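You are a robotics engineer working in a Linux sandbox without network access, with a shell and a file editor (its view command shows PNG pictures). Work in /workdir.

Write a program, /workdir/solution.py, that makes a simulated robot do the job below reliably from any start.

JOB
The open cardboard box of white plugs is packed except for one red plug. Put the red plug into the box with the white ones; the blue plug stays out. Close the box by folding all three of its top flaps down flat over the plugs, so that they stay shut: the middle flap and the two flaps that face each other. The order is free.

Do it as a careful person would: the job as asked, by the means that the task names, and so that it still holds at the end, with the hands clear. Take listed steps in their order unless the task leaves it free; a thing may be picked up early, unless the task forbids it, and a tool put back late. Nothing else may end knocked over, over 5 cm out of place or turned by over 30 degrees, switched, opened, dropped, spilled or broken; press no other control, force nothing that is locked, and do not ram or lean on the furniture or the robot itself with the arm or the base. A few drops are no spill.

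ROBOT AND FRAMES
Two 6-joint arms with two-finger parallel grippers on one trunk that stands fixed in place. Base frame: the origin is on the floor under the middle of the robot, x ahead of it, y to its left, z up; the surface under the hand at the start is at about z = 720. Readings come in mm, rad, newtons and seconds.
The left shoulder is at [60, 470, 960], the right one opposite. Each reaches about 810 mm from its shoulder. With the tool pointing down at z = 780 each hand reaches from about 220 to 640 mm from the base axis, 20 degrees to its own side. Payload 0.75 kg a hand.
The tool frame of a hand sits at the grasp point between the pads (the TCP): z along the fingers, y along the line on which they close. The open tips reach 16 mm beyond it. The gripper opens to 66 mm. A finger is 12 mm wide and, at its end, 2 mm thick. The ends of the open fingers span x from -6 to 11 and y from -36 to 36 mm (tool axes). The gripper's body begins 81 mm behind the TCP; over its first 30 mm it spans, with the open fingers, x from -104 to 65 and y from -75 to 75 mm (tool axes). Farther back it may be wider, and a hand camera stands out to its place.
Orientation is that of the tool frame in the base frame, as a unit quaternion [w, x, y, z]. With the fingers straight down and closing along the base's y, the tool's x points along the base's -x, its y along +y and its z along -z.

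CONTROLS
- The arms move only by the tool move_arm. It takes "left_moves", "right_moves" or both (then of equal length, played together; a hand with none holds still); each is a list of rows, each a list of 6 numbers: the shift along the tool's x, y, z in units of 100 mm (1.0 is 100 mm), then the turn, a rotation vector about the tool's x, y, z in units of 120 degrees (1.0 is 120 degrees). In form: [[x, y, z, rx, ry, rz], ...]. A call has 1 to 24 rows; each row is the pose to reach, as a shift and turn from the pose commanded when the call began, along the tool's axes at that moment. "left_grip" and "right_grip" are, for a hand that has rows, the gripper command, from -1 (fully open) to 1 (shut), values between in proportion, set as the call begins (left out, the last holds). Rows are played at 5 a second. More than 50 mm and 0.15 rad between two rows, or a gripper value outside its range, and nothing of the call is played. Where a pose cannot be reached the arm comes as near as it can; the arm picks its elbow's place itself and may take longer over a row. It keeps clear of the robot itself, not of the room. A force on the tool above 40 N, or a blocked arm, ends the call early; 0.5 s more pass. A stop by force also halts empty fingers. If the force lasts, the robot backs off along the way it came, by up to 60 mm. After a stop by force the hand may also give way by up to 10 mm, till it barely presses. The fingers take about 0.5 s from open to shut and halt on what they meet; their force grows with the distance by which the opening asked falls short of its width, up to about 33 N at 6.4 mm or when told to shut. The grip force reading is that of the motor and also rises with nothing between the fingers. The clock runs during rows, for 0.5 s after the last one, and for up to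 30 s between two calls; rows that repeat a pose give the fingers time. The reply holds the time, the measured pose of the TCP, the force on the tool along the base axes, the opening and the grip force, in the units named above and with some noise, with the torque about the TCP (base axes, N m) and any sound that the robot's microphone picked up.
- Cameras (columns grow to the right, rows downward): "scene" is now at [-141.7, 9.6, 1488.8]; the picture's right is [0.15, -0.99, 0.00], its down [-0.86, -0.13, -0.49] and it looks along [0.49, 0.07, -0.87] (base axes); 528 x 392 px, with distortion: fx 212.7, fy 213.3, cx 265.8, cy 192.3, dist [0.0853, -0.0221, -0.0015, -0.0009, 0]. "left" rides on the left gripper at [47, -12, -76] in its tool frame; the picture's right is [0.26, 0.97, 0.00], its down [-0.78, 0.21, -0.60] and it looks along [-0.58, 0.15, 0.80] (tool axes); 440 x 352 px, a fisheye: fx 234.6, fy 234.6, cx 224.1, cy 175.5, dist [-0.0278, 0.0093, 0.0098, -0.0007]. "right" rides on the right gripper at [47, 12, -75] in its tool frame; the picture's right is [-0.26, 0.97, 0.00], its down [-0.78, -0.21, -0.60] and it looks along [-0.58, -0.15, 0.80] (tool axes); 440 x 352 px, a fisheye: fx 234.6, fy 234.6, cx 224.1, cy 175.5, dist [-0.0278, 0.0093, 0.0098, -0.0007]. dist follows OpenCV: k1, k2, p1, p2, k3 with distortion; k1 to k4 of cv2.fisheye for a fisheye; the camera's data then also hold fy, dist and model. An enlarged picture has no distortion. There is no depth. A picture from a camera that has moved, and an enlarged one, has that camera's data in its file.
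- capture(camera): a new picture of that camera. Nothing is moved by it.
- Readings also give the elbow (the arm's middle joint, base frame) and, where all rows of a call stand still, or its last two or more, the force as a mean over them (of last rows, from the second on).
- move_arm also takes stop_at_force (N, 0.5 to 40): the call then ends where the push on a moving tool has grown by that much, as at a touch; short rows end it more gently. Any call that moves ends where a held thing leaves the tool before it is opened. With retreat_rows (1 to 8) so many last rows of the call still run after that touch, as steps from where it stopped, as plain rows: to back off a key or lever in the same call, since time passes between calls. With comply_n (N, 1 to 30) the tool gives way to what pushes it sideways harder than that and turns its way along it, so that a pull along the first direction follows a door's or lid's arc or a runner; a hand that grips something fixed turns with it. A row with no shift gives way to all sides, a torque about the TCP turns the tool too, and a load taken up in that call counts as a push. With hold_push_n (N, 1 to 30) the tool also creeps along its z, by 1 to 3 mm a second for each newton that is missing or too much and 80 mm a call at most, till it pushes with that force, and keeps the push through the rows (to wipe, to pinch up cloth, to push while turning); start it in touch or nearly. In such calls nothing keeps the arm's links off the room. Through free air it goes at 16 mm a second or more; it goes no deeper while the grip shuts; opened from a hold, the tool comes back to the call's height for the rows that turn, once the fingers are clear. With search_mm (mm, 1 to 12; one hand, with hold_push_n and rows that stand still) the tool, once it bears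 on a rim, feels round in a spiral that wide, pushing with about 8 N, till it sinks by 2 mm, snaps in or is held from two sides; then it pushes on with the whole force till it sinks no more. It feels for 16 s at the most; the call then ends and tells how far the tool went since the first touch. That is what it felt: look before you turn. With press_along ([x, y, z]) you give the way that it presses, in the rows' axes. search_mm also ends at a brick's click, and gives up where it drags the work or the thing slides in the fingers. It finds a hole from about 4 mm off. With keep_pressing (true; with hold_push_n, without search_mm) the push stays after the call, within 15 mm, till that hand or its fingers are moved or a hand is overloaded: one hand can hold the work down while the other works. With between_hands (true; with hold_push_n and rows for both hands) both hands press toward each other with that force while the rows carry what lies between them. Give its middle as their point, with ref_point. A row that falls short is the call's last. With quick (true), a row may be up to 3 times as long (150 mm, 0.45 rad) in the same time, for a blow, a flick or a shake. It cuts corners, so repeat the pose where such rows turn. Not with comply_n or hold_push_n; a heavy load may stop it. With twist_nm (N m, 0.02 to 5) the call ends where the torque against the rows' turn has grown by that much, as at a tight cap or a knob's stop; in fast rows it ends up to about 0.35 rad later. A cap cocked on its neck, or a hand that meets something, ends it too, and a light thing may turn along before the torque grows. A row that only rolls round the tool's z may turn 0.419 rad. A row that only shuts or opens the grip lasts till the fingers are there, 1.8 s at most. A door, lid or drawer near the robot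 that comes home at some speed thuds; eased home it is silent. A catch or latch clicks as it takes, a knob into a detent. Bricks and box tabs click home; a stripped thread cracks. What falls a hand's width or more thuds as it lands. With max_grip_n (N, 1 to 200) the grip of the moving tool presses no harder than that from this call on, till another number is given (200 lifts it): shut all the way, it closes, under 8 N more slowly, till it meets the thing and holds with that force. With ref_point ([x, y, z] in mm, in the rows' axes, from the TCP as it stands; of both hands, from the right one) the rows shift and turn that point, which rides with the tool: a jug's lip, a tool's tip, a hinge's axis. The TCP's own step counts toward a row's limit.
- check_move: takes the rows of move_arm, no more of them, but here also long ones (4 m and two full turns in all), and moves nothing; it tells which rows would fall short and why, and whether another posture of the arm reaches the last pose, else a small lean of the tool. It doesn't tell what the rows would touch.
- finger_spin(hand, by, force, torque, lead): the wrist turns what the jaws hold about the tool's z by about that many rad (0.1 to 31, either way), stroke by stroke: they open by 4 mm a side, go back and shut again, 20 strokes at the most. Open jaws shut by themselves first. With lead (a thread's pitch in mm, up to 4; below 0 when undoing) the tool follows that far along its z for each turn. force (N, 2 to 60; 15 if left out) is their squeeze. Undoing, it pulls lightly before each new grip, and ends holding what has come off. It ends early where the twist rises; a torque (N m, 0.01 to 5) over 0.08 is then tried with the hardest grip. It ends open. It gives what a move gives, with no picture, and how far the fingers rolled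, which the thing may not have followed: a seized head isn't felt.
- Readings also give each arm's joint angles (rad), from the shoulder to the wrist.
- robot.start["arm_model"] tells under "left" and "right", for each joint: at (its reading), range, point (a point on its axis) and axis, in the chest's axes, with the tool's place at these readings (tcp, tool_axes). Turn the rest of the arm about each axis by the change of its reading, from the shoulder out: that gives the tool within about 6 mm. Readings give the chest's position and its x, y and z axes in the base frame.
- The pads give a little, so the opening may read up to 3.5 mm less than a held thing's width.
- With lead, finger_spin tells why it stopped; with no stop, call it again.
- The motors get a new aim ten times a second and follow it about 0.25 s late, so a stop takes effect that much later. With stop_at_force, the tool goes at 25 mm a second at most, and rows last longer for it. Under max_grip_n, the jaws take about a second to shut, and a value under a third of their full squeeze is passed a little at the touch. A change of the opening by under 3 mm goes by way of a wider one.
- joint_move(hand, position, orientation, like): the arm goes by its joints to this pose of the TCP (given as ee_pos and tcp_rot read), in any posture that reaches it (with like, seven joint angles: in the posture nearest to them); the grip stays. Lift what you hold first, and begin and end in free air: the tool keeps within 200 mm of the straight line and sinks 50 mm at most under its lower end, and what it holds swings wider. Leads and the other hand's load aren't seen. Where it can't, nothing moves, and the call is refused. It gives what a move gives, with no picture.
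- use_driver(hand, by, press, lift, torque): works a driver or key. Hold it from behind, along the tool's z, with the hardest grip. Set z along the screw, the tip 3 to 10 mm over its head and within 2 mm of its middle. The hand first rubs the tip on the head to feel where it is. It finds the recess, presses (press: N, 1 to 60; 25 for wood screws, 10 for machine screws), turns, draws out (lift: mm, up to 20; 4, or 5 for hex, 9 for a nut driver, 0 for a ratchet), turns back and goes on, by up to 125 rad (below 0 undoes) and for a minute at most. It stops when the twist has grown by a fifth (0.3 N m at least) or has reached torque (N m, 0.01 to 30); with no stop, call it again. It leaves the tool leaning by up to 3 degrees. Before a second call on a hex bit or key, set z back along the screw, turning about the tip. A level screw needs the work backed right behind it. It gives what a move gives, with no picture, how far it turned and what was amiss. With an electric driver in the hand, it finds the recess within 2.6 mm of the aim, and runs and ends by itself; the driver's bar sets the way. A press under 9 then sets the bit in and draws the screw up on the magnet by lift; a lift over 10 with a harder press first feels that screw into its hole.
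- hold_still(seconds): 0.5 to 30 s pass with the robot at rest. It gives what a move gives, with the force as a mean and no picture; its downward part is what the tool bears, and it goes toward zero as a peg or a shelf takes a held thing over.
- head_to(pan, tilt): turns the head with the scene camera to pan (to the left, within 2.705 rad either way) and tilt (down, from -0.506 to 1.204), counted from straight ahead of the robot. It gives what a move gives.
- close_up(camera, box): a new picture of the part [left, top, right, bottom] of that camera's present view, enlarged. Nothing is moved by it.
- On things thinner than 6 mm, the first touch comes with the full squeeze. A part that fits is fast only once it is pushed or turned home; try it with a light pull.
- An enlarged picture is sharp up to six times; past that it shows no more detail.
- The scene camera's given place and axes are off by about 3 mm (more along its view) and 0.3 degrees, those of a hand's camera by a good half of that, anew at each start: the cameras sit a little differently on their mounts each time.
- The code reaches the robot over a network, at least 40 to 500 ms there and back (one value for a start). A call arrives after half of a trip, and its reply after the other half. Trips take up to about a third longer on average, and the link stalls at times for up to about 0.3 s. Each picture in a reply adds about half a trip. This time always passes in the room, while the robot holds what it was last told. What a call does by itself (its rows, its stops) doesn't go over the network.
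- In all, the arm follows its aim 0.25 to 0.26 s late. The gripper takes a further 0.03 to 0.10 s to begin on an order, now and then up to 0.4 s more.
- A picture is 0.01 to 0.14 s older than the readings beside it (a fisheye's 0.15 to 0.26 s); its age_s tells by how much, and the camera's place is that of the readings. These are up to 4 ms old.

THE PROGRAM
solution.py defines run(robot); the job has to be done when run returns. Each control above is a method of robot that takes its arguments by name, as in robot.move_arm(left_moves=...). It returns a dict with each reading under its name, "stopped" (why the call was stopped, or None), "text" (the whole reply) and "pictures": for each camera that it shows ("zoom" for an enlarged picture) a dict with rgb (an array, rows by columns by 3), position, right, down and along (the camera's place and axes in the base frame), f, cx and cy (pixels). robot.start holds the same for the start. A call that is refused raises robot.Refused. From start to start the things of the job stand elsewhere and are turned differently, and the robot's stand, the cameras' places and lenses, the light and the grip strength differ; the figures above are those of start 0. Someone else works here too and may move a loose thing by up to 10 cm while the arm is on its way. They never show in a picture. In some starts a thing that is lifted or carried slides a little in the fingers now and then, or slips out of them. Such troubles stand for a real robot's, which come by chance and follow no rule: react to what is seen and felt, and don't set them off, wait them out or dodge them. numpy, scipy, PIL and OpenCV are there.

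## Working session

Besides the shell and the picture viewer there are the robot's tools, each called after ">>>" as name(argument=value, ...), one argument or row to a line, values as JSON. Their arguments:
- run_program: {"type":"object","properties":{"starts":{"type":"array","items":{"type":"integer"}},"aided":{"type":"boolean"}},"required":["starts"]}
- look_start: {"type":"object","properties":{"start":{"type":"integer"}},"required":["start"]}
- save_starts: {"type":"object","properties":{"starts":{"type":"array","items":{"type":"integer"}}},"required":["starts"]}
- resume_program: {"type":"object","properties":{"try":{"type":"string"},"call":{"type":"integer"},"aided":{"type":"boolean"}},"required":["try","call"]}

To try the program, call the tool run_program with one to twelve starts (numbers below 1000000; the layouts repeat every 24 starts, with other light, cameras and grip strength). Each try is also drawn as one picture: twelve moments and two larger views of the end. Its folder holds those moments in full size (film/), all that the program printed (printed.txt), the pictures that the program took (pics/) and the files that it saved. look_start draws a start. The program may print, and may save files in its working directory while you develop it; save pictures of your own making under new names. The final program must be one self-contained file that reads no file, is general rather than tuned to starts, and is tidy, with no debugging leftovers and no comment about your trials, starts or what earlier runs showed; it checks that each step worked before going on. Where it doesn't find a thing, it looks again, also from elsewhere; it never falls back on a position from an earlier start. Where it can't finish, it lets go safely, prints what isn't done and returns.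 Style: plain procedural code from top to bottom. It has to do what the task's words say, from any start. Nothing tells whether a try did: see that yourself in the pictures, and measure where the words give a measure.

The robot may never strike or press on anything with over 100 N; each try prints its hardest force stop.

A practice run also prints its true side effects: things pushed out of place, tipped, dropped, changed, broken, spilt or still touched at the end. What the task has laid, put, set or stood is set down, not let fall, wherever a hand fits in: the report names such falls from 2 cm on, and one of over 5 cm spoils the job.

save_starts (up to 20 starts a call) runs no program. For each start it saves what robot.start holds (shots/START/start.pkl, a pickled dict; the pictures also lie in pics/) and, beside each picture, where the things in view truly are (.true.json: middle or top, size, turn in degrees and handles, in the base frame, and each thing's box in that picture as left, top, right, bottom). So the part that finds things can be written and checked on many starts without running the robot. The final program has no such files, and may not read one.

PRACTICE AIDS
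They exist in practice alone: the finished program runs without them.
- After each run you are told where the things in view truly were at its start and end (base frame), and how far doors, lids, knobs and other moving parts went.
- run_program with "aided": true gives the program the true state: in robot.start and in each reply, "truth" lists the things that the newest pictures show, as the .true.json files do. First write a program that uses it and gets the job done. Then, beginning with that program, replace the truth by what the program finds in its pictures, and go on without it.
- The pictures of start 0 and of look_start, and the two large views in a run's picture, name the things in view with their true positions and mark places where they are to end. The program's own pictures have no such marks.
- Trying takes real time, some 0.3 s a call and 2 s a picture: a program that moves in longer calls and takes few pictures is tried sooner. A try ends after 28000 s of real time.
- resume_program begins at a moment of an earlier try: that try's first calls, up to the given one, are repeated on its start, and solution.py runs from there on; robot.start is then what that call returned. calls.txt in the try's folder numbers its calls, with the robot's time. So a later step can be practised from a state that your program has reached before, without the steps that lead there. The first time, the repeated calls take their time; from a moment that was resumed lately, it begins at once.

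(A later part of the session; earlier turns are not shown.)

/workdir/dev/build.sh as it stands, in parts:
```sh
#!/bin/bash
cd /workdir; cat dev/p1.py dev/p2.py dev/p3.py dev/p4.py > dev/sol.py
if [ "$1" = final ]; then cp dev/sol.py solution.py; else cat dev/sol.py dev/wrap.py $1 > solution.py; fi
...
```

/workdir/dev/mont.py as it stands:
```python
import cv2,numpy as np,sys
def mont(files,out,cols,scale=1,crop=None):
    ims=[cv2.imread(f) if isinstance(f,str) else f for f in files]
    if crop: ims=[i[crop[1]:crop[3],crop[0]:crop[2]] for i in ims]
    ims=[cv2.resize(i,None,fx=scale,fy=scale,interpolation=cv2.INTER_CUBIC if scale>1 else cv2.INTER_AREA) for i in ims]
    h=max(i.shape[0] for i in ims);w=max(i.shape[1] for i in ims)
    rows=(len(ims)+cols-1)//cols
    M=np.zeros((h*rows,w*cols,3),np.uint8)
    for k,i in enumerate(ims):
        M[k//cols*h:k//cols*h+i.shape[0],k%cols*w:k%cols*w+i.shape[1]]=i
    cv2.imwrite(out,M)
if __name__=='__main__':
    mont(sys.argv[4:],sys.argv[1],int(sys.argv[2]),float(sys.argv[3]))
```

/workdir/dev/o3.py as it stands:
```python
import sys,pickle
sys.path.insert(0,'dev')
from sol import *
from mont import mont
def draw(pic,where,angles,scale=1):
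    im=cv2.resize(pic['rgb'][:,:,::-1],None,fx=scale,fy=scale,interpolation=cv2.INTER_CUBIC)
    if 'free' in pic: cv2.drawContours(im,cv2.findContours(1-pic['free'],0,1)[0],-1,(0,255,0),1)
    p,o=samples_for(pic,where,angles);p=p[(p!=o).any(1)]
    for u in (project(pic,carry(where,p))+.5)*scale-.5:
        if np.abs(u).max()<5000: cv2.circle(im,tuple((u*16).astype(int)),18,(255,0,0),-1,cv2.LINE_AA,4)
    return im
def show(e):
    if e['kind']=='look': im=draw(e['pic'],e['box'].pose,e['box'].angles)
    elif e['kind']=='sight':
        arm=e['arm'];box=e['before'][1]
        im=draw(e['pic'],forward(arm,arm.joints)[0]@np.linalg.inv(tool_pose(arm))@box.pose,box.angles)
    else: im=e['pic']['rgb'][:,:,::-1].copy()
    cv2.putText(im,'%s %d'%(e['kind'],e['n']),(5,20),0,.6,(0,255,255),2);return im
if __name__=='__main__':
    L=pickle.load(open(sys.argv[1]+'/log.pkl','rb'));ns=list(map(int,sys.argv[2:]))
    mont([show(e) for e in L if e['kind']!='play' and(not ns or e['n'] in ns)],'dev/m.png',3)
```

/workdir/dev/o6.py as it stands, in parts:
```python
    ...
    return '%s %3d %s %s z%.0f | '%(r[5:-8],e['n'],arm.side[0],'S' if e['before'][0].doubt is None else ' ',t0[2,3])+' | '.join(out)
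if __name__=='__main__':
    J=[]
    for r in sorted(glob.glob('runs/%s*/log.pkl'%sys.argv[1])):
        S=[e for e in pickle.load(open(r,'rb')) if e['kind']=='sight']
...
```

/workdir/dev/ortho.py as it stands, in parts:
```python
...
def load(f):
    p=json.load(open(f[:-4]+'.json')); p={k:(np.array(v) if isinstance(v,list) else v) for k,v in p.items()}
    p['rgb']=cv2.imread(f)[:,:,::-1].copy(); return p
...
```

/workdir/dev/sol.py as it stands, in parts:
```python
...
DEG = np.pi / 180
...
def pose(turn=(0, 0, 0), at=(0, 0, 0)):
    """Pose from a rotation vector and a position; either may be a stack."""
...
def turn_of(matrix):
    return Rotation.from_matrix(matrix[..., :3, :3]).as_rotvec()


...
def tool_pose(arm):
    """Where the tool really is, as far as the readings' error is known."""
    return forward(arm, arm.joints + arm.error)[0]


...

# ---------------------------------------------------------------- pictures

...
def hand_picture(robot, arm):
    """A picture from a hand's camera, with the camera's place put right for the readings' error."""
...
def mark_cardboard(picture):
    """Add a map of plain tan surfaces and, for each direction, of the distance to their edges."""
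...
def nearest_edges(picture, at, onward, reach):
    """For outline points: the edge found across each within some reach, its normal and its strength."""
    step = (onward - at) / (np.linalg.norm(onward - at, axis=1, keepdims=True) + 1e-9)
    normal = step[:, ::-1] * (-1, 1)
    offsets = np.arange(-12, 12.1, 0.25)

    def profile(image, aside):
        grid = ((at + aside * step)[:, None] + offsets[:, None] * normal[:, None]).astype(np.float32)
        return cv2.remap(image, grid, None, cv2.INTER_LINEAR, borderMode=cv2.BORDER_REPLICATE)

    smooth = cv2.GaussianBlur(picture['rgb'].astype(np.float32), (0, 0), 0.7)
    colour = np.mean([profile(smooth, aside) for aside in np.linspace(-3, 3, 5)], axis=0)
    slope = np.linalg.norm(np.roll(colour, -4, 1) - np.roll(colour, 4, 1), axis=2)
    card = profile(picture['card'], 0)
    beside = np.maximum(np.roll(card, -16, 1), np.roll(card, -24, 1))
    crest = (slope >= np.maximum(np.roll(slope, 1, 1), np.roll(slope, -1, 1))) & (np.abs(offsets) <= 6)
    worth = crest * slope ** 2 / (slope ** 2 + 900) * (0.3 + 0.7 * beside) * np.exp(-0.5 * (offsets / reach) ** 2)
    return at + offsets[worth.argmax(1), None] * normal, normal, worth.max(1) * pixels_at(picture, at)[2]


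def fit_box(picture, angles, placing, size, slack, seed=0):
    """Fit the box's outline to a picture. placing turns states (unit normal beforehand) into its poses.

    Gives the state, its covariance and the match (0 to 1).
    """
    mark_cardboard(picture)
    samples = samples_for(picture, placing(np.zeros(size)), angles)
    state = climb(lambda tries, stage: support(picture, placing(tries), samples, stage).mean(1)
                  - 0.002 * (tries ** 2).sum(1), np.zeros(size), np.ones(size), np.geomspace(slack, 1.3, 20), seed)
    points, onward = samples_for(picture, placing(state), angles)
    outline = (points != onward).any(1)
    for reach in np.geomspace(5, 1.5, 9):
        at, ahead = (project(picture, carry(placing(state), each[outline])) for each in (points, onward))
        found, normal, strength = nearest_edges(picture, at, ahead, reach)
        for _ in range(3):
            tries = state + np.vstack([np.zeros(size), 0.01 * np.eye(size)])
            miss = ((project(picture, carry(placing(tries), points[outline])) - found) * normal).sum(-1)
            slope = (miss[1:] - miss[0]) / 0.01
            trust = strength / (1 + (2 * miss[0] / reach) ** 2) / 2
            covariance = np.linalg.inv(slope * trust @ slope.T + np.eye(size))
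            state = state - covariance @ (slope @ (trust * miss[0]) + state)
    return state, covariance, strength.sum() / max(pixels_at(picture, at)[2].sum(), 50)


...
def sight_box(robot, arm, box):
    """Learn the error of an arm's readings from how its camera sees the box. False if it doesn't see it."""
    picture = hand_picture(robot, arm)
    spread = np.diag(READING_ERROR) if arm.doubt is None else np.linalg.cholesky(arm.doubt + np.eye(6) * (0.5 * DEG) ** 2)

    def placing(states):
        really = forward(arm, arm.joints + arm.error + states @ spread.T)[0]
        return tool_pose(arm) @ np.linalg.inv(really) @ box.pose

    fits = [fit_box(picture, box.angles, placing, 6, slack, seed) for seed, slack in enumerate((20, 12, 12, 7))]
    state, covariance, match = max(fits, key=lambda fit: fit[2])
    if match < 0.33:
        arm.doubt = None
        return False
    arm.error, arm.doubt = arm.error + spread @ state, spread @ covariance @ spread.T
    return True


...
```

```bash
cd /workdir && cat > dev/o7.py <<'E'
import sys,glob,pickle,copy,importlib,re
sys.path.insert(0,'dev')
import numpy as np
from multiprocessing import Pool
np.set_printoptions(precision=1,suppress=True,linewidth=220)
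src=open('dev/sol.py').read()
V=[[],
 [('(0.5 * DEG) ** 2','(1.0 * DEG) ** 2')],
 [('(0.5 * DEG) ** 2','(1.0 * DEG) ** 2'),('np.geomspace(5, 1.5, 9)','np.geomspace(6, 2.2, 9)'),('np.geomspace(slack, 1.3, 20)','np.geomspace(slack, 2, 20)')],
 [('(0.5 * DEG) ** 2','(1.0 * DEG) ** 2'),('np.geomspace(5, 1.5, 9)','np.geomspace(6, 2.2, 9)'),('np.geomspace(slack, 1.3, 20)','np.geomspace(slack, 2, 20)'),('slope ** 2 + 900','slope ** 2 + 400')],
]
import types
mods=[]
for v in V:
    s=src
    for a,b in v:
        assert a in s,a
        s=s.replace(a,b)
    m=types.ModuleType('m');exec(s,m.__dict__);mods.append(m)
class R:
    def __init__(s,p): s.p=p
    def capture(s,camera): return {'pictures':{camera:s.p}}
M=[]
for m in mods:
    def fb(*a,f0=m.fit_box,**k):
        o=f0(*a,**k);M.append(o[2]);return o
    m.fit_box=fb
def one(job):
    r,e=job
    out=[]
    for m in mods:
        res=''
        for d in (0,70):
            arm,box=copy.deepcopy(e['before']);a=e['n']*1.7;box.pose=m.pose(at=(d*np.cos(a),d*np.sin(a),0))@box.pose
            t0=m.tool_pose(arm);M.clear();ok=m.sight_box(R(e['pic']),arm,box)
            res+='%2d(%2d) %s '%(100*max(M),100*min(M),np.rint((m.tool_pose(arm)-t0)[:3,3]).astype(int)) if d==0 else 'x%2d/%2d'%(100*max(M),np.linalg.norm((m.tool_pose(arm)-t0)[:3,3]))
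        out.append('%-28s'%res)
    return '%s %3d %s %s| '%(r[14:-8],e['n'],arm.side[0],'S' if e['before'][0].doubt is None else ' ')+'| '.join(out)
if __name__=='__main__':
    J=[]
    for r in sorted(glob.glob('runs/%s*/log.pkl'%sys.argv[1])):
        S=[e for e in pickle.load(open(r,'rb')) if e['kind']=='sight']
        J+=[(r,e) for e in S[:int(sys.argv[2])] if e['before'][0].doubt is not None]
    with Pool(2) as p:
        for l in p.imap(one,J): print(l)
E
export OMP_NUM_THREADS=1 OPENBLAS_NUM_THREADS=1; time python3 dev/o7.py 011 9
```

```text
17  24 r  | 58(58) [-7  4 -1] x21/ 0    | 59(59) [-7  5 -1] x35/42    | 62(46) [-7  4  0] x55/63    | 66(49) [-7  5  0] x64/70    
17  44 r  | 53(48) [1 0 1] x 9/ 0       | 49(49) [ 1 -4  6] x39/59    | 56(56) [1 0 2] x46/60       | 62(59) [1 0 2] x52/60       
17  47 r  | 30(17) [0 0 0] x18/ 0       | 21(17) [0 0 0] x18/ 0       | 21(21) [0 0 0] x20/ 0       | 22(21) [0 0 0] x26/ 0       
17  53 r  | 53(52) [-4  3  2] x22/ 0    | 53(52) [-4  3  3] x40/63    | 56(56) [-4  3  2] x45/66    | 62(62) [-4  3  2] x53/68    
17  55 r  | 38(17) [-1 -1 -1] x11/ 0    | 18(16) [0 0 0] x21/ 0       | 21(20) [0 0 0] x21/ 0       | 28(28) [0 0 0] x25/ 0       
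17  71 l  | 58(58) [ 0 -2  3] x21/ 0    | 58(58) [ 1 -2  3] x23/ 0    | 60(60) [ 1 -2  3] x38/46    | 67(66) [ 1 -2  3] x44/46    
18  27 r  | 61(61) [ 3 -6 -4] x37/36    | 61(60) [ 2 -6 -4] x40/37    | 63(63) [ 3 -6 -4] x42/37    | 66(66) [ 3 -6 -4] x45/36    
18  52 l  | 25(25) [0 0 0] x13/ 0       | 25(25) [0 0 0] x29/ 0       | 28(28) [0 0 0] x33/47       | 33(32) [-5 -5 12] x37/48    
18  58 l  | 36(30) [ 2 -3  0] x12/ 0    | 36(33) [ 2 -3 -1] x14/ 0    | 41(39) [ 4 -7 -6] x16/ 0    | 46(43) [ 4 -7 -6] x18/ 0    
18  60 l  | 11(11) [0 0 0] x 5/ 0       | 12(12) [0 0 0] x12/ 0       | 12(12) [0 0 0] x13/ 0       | 16(16) [0 0 0] x16/ 0       
18  66 l  | 34(31) [ 3 -4  1] x14/ 0    | 27(27) [0 0 0] x20/ 0       | 36(30) [ 1 -1  4] x22/ 0    | 36(36) [ 2 -2 11] x28/ 0    
19  23 r  | 47(47) [-3 -1 -3] x16/ 0    | 48(47) [-3  0 -3] x23/ 0    | 50(50) [-3  0 -3] x28/ 0    | 53(53) [-3  0 -3] x31/ 0    
19  44 l  | 56(56) [1 1 4] x24/ 0       | 57(56) [1 1 4] x32/ 0       | 59(59) [0 1 4] x37/51       | 66(66) [1 2 4] x42/51       
19  46 l  | 45(44) [-3 -1 -2] x15/ 0    | 45(45) [-4 -1 -2] x18/ 0    | 47(46) [-4 -1 -2] x21/ 0    | 53(53) [-4 -1 -2] x24/ 0    
19  56 l  | 53(53) [0 0 0] x17/ 0       | 53(53) [0 0 0] x36/64       | 56(56) [0 0 0] x51/69       | 63(63) [0 0 0] x57/69       
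19  60 l  | 49(49) [-1 -1  0] x17/ 0    | 51(49) [-2 -1  0] x28/ 0    | 54(53) [-2 -1  0] x36/37    | 60(58) [-2 -1  0] x41/38    
19  72 l  | 59(59) [1 0 1] x26/ 0       | 59(59) [1 0 1] x26/ 0       | 62(62) [1 0 1] x30/ 0       | 68(68) [1 0 1] x34/11       
19  75 l  | 50(50) [ 0  1 -2] x14/ 0    | 50(50) [ 0  1 -2] x20/ 0    | 54(54) [ 0  1 -1] x25/ 0    | 61(60) [ 0  1 -1] x31/ 0    
2  30 r  | 60(59) [-3 -7 -9] x24/ 0    | 59(59) [-4 -7 -8] x28/ 0    | 62(62) [-4 -7 -9] x33/25    | 70(69) [-3 -7 -9] x38/26    
2  56 l  | 55(55) [2 2 2] x 9/ 0       | 56(55) [2 3 2] x10/ 0       | 58(58) [2 3 2] x11/ 0       | 63(63) [2 3 2] x13/ 0       
2  59 l  | 46(45) [-3  0  0] x24/ 0    | 46(46) [-3 -1  0] x25/ 0    | 49(49) [-3 -1  0] x28/ 0    | 55(55) [-3  0  0] x32/ 0    
2  70 l  | 55(55) [ 2 -1 -2] x34/15    | 55(55) [ 2 -1 -1] x37/15    | 58(58) [ 2 -1 -1] x39/15    | 64(64) [2 0 0] x45/15       
2  74 l  | 49(49) [-1 -1  1] x17/ 0    | 49(49) [-1 -1  1] x21/ 0    | 53(53) [-1  0  1] x24/ 0    | 60(60) [0 0 1] x29/ 0       
2  84 l  | 56(56) [ 0  0 -1] x17/ 0    | 56(55) [ 0  0 -1] x21/ 0    | 58(58) [ 0  1 -1] x23/ 0    | 64(64) [ 0  0 -1] x25/ 0    
2  88 l  | 50(49) [-1 -1  1] x16/ 0    | 50(49) [-1 -1  1] x27/ 0    | 54(54) [-1 -1  1] x32/ 0    | 61(60) [-1 -1  1] x38/40    
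real	2m49.772s
user	5m26.645s
sys	0m2.178s
```

```bash
cd /workdir && cat > dev/o8.py <<'E'
import sys,pickle,copy
sys.path.insert(0,'dev')
import sol
from sol import *
from mont import mont
from o3 import draw
np.set_printoptions(precision=1,suppress=True,linewidth=220)
class R:
    def __init__(s,p): s.p=p
    def capture(s,camera): return {'pictures':{camera:s.p}}
L=pickle.load(open(sys.argv[1]+'/log.pkl','rb'));ns=list(map(int,sys.argv[2:]))
ims=[]
for e in L:
    if e['kind']=='sight' and e['n'] in ns:
        arm,box=copy.deepcopy(e['before']);ok=sight_box(R(e['pic']),arm,box)
        p=hand_picture(R(e['pic']),arm);mark_cardboard(p)
        print(e['n'],ok,box.angles/DEG,box.pose[:2,3],turn_of(box.pose)[2]/DEG,e['truth'].get('cardboard box',{}).get('centre'))
        im=draw(p,box.pose,box.angles,2);ims.append(im)
        ims.append(cv2.resize(cv2.cvtColor((255*np.maximum(.6*p['card'],p['edge_distances'].min(0)<.5)).astype(np.uint8),cv2.COLOR_GRAY2BGR),None,fx=2,fy=2))
cv2.imwrite('dev/m.png',np.vstack([np.hstack(ims[i:i+2]) for i in range(0,len(ims),2)]))
E
python3 dev/o8.py runs/011_start18 58 66
```

```text
58 True [102. 202. 211.] [387.2  25.4] 24.081416072892644 [385.0, 24.0, 759.0]
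66 True [102. 202. 211.] [387.2  25.4] 24.0721431778888 [385.0, 24.0, 759.0]
```

View /workdir/dev/m.png

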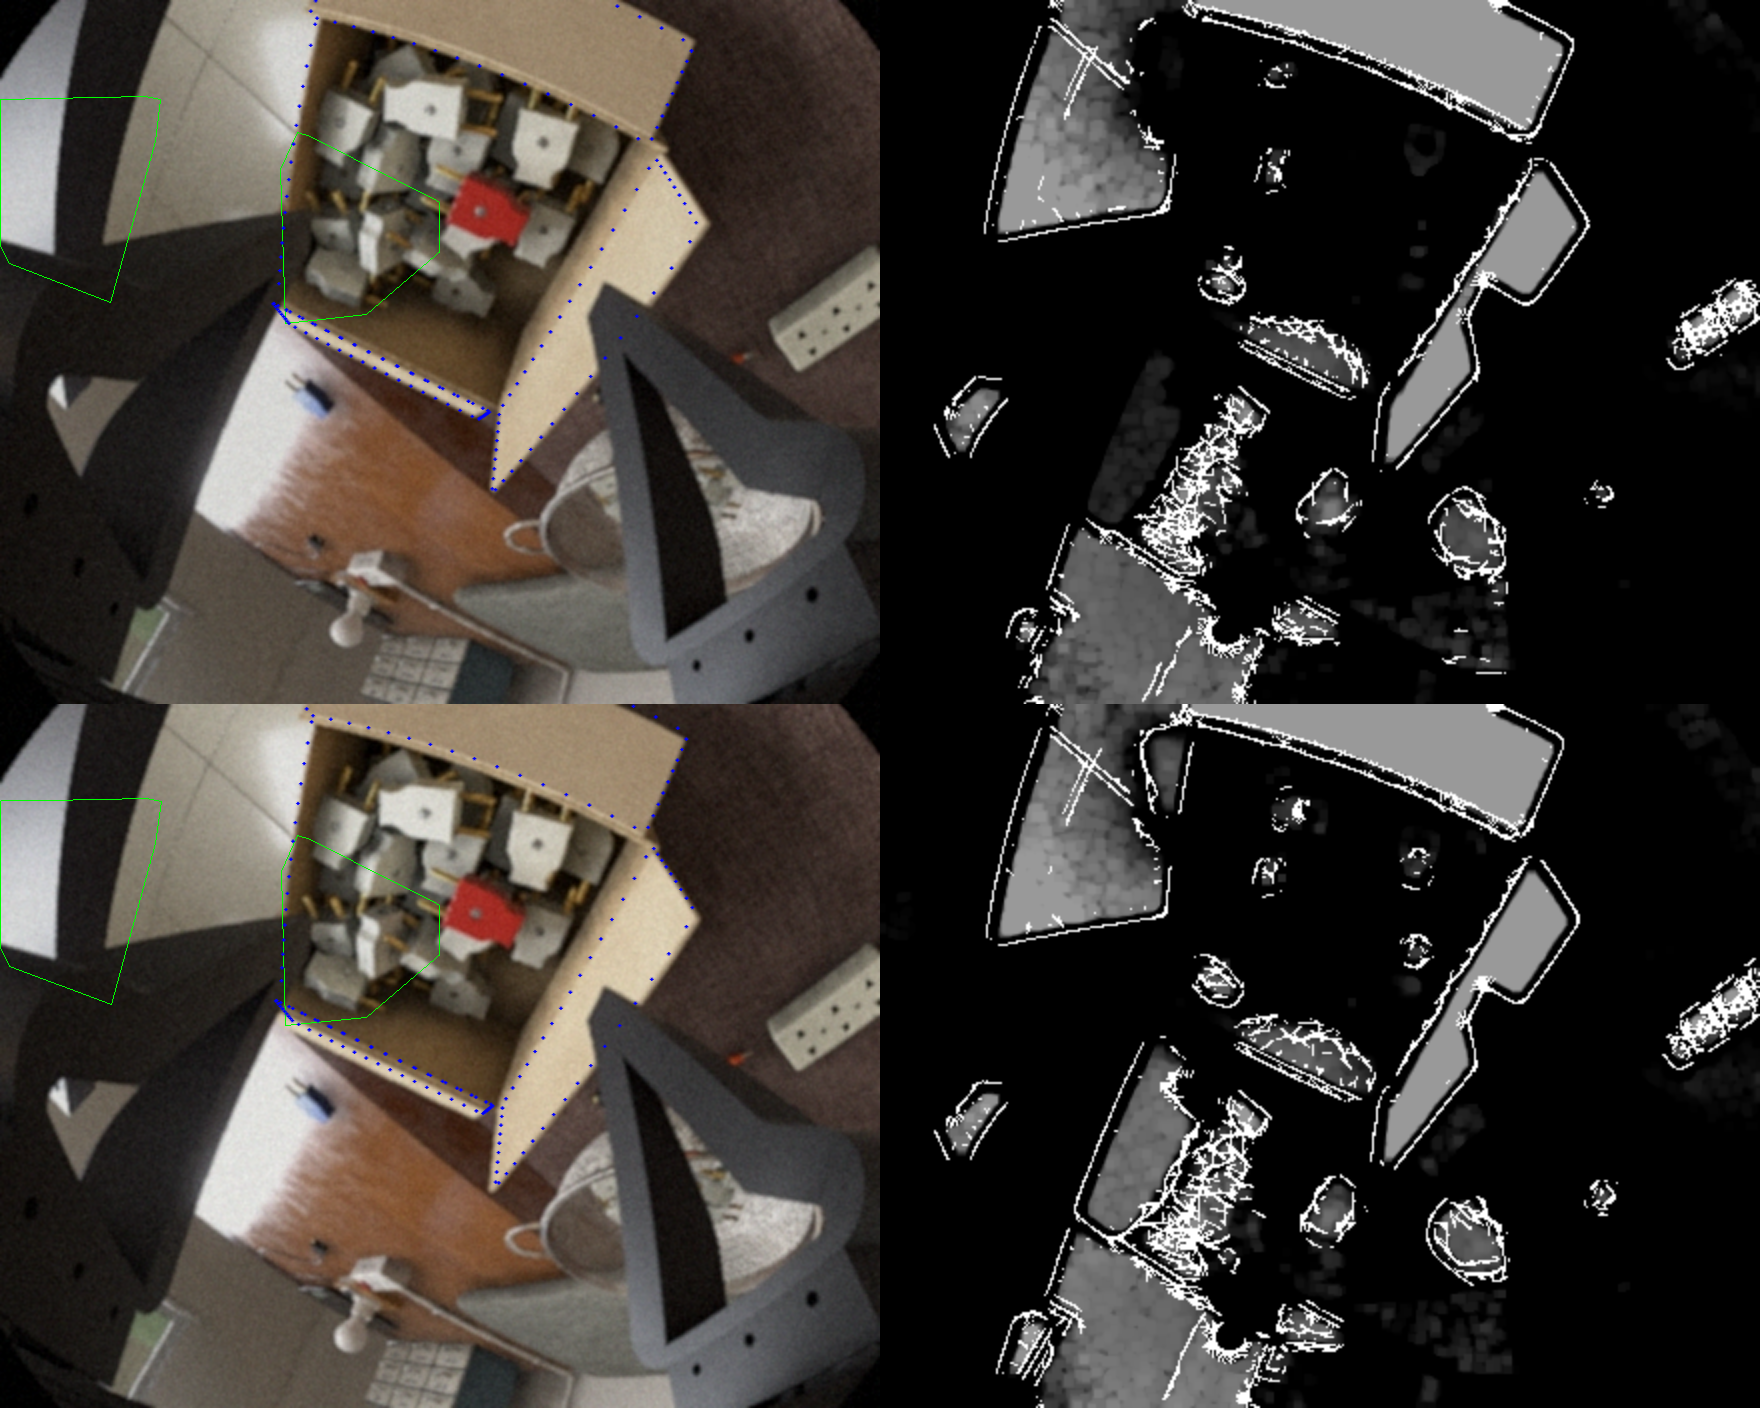

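```bash
cd /workdir && cat dev/o1.py
```

```text
import sys,pickle,json,time,glob
sys.path.insert(0,'dev')
from sol import *
import sol
np.set_printoptions(precision=1,suppress=True,linewidth=200)
def truth(s):
    T=json.load(open(f'shots/{s}/pics/000_scene.true.json'))
    T=T['things'] if isinstance(T,dict) else T
    return {t['name']:t for t in T}
def setup(s):
    st=pickle.load(open(f'shots/{s}/start.pkl','rb'));T=truth(s)
    b=T['cardboard box'];box=SimpleNamespace(pose=pose((b['yaw']+90)*DEG*Z,(*b['centre'][:2],0)),angles=np.array([100,204.3,212.3])*DEG)
    r=T.get('red plug',{'centre':[460,-180,727]})['centre']
    plug=SimpleNamespace(pose=pose(at=(r[0]+5,r[1],727.5)),height=15,width=29)
    return st,[make_arm(st,h) for h in('left','right')],box,plug
if __name__=='__main__':
  for s in range(24):
    st,arms,box,plug=setup(s);t=time.time()
    p=plan_transfer(arms[1],box,plug)
    q,room=inverse(arms[1],np.array([p.pick,p.place]))
    print(s,box.pose[:2,3],round(turn_of(box.pose)[2]/DEG),'merit %.2f'%p.merit,'lean',round(np.arcsin(p.pick[0,2])/DEG),'flip',p.pick[0,0]>0,'turn',round(np.arctan2(*(-(np.linalg.inv(box.pose)@p.place)[1::-1,0]))/DEG),room,'u',round((np.linalg.inv(box.pose)@p.place@[*FINGERTIP,1])[0]),'%.1f'%(time.time()-t),end=' | ')
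    for n,flap in enumerate(FLAPS):
        angle=box.angles[n]
        choices = list(product((1, -1), np.arange(-40, 41, 5) * DEG))
        plans = [fold_path(box, n, *choice, 4) for choice in choices]
        costs = [0.8 * abs(swing) + 0.05 * plan[0][0, 0] for (_, swing), plan in zip(choices, plans)]
        (best, m), arm = max(((easiest(arm, box, plans, costs), arm) for arm in arms), key=lambda each: each[0][1])
        print(arm.side[0],choices[best][0],round(choices[best][1]/DEG),'%.2f'%m,end=' | ')
        box.angles[n]=0
    print()
```

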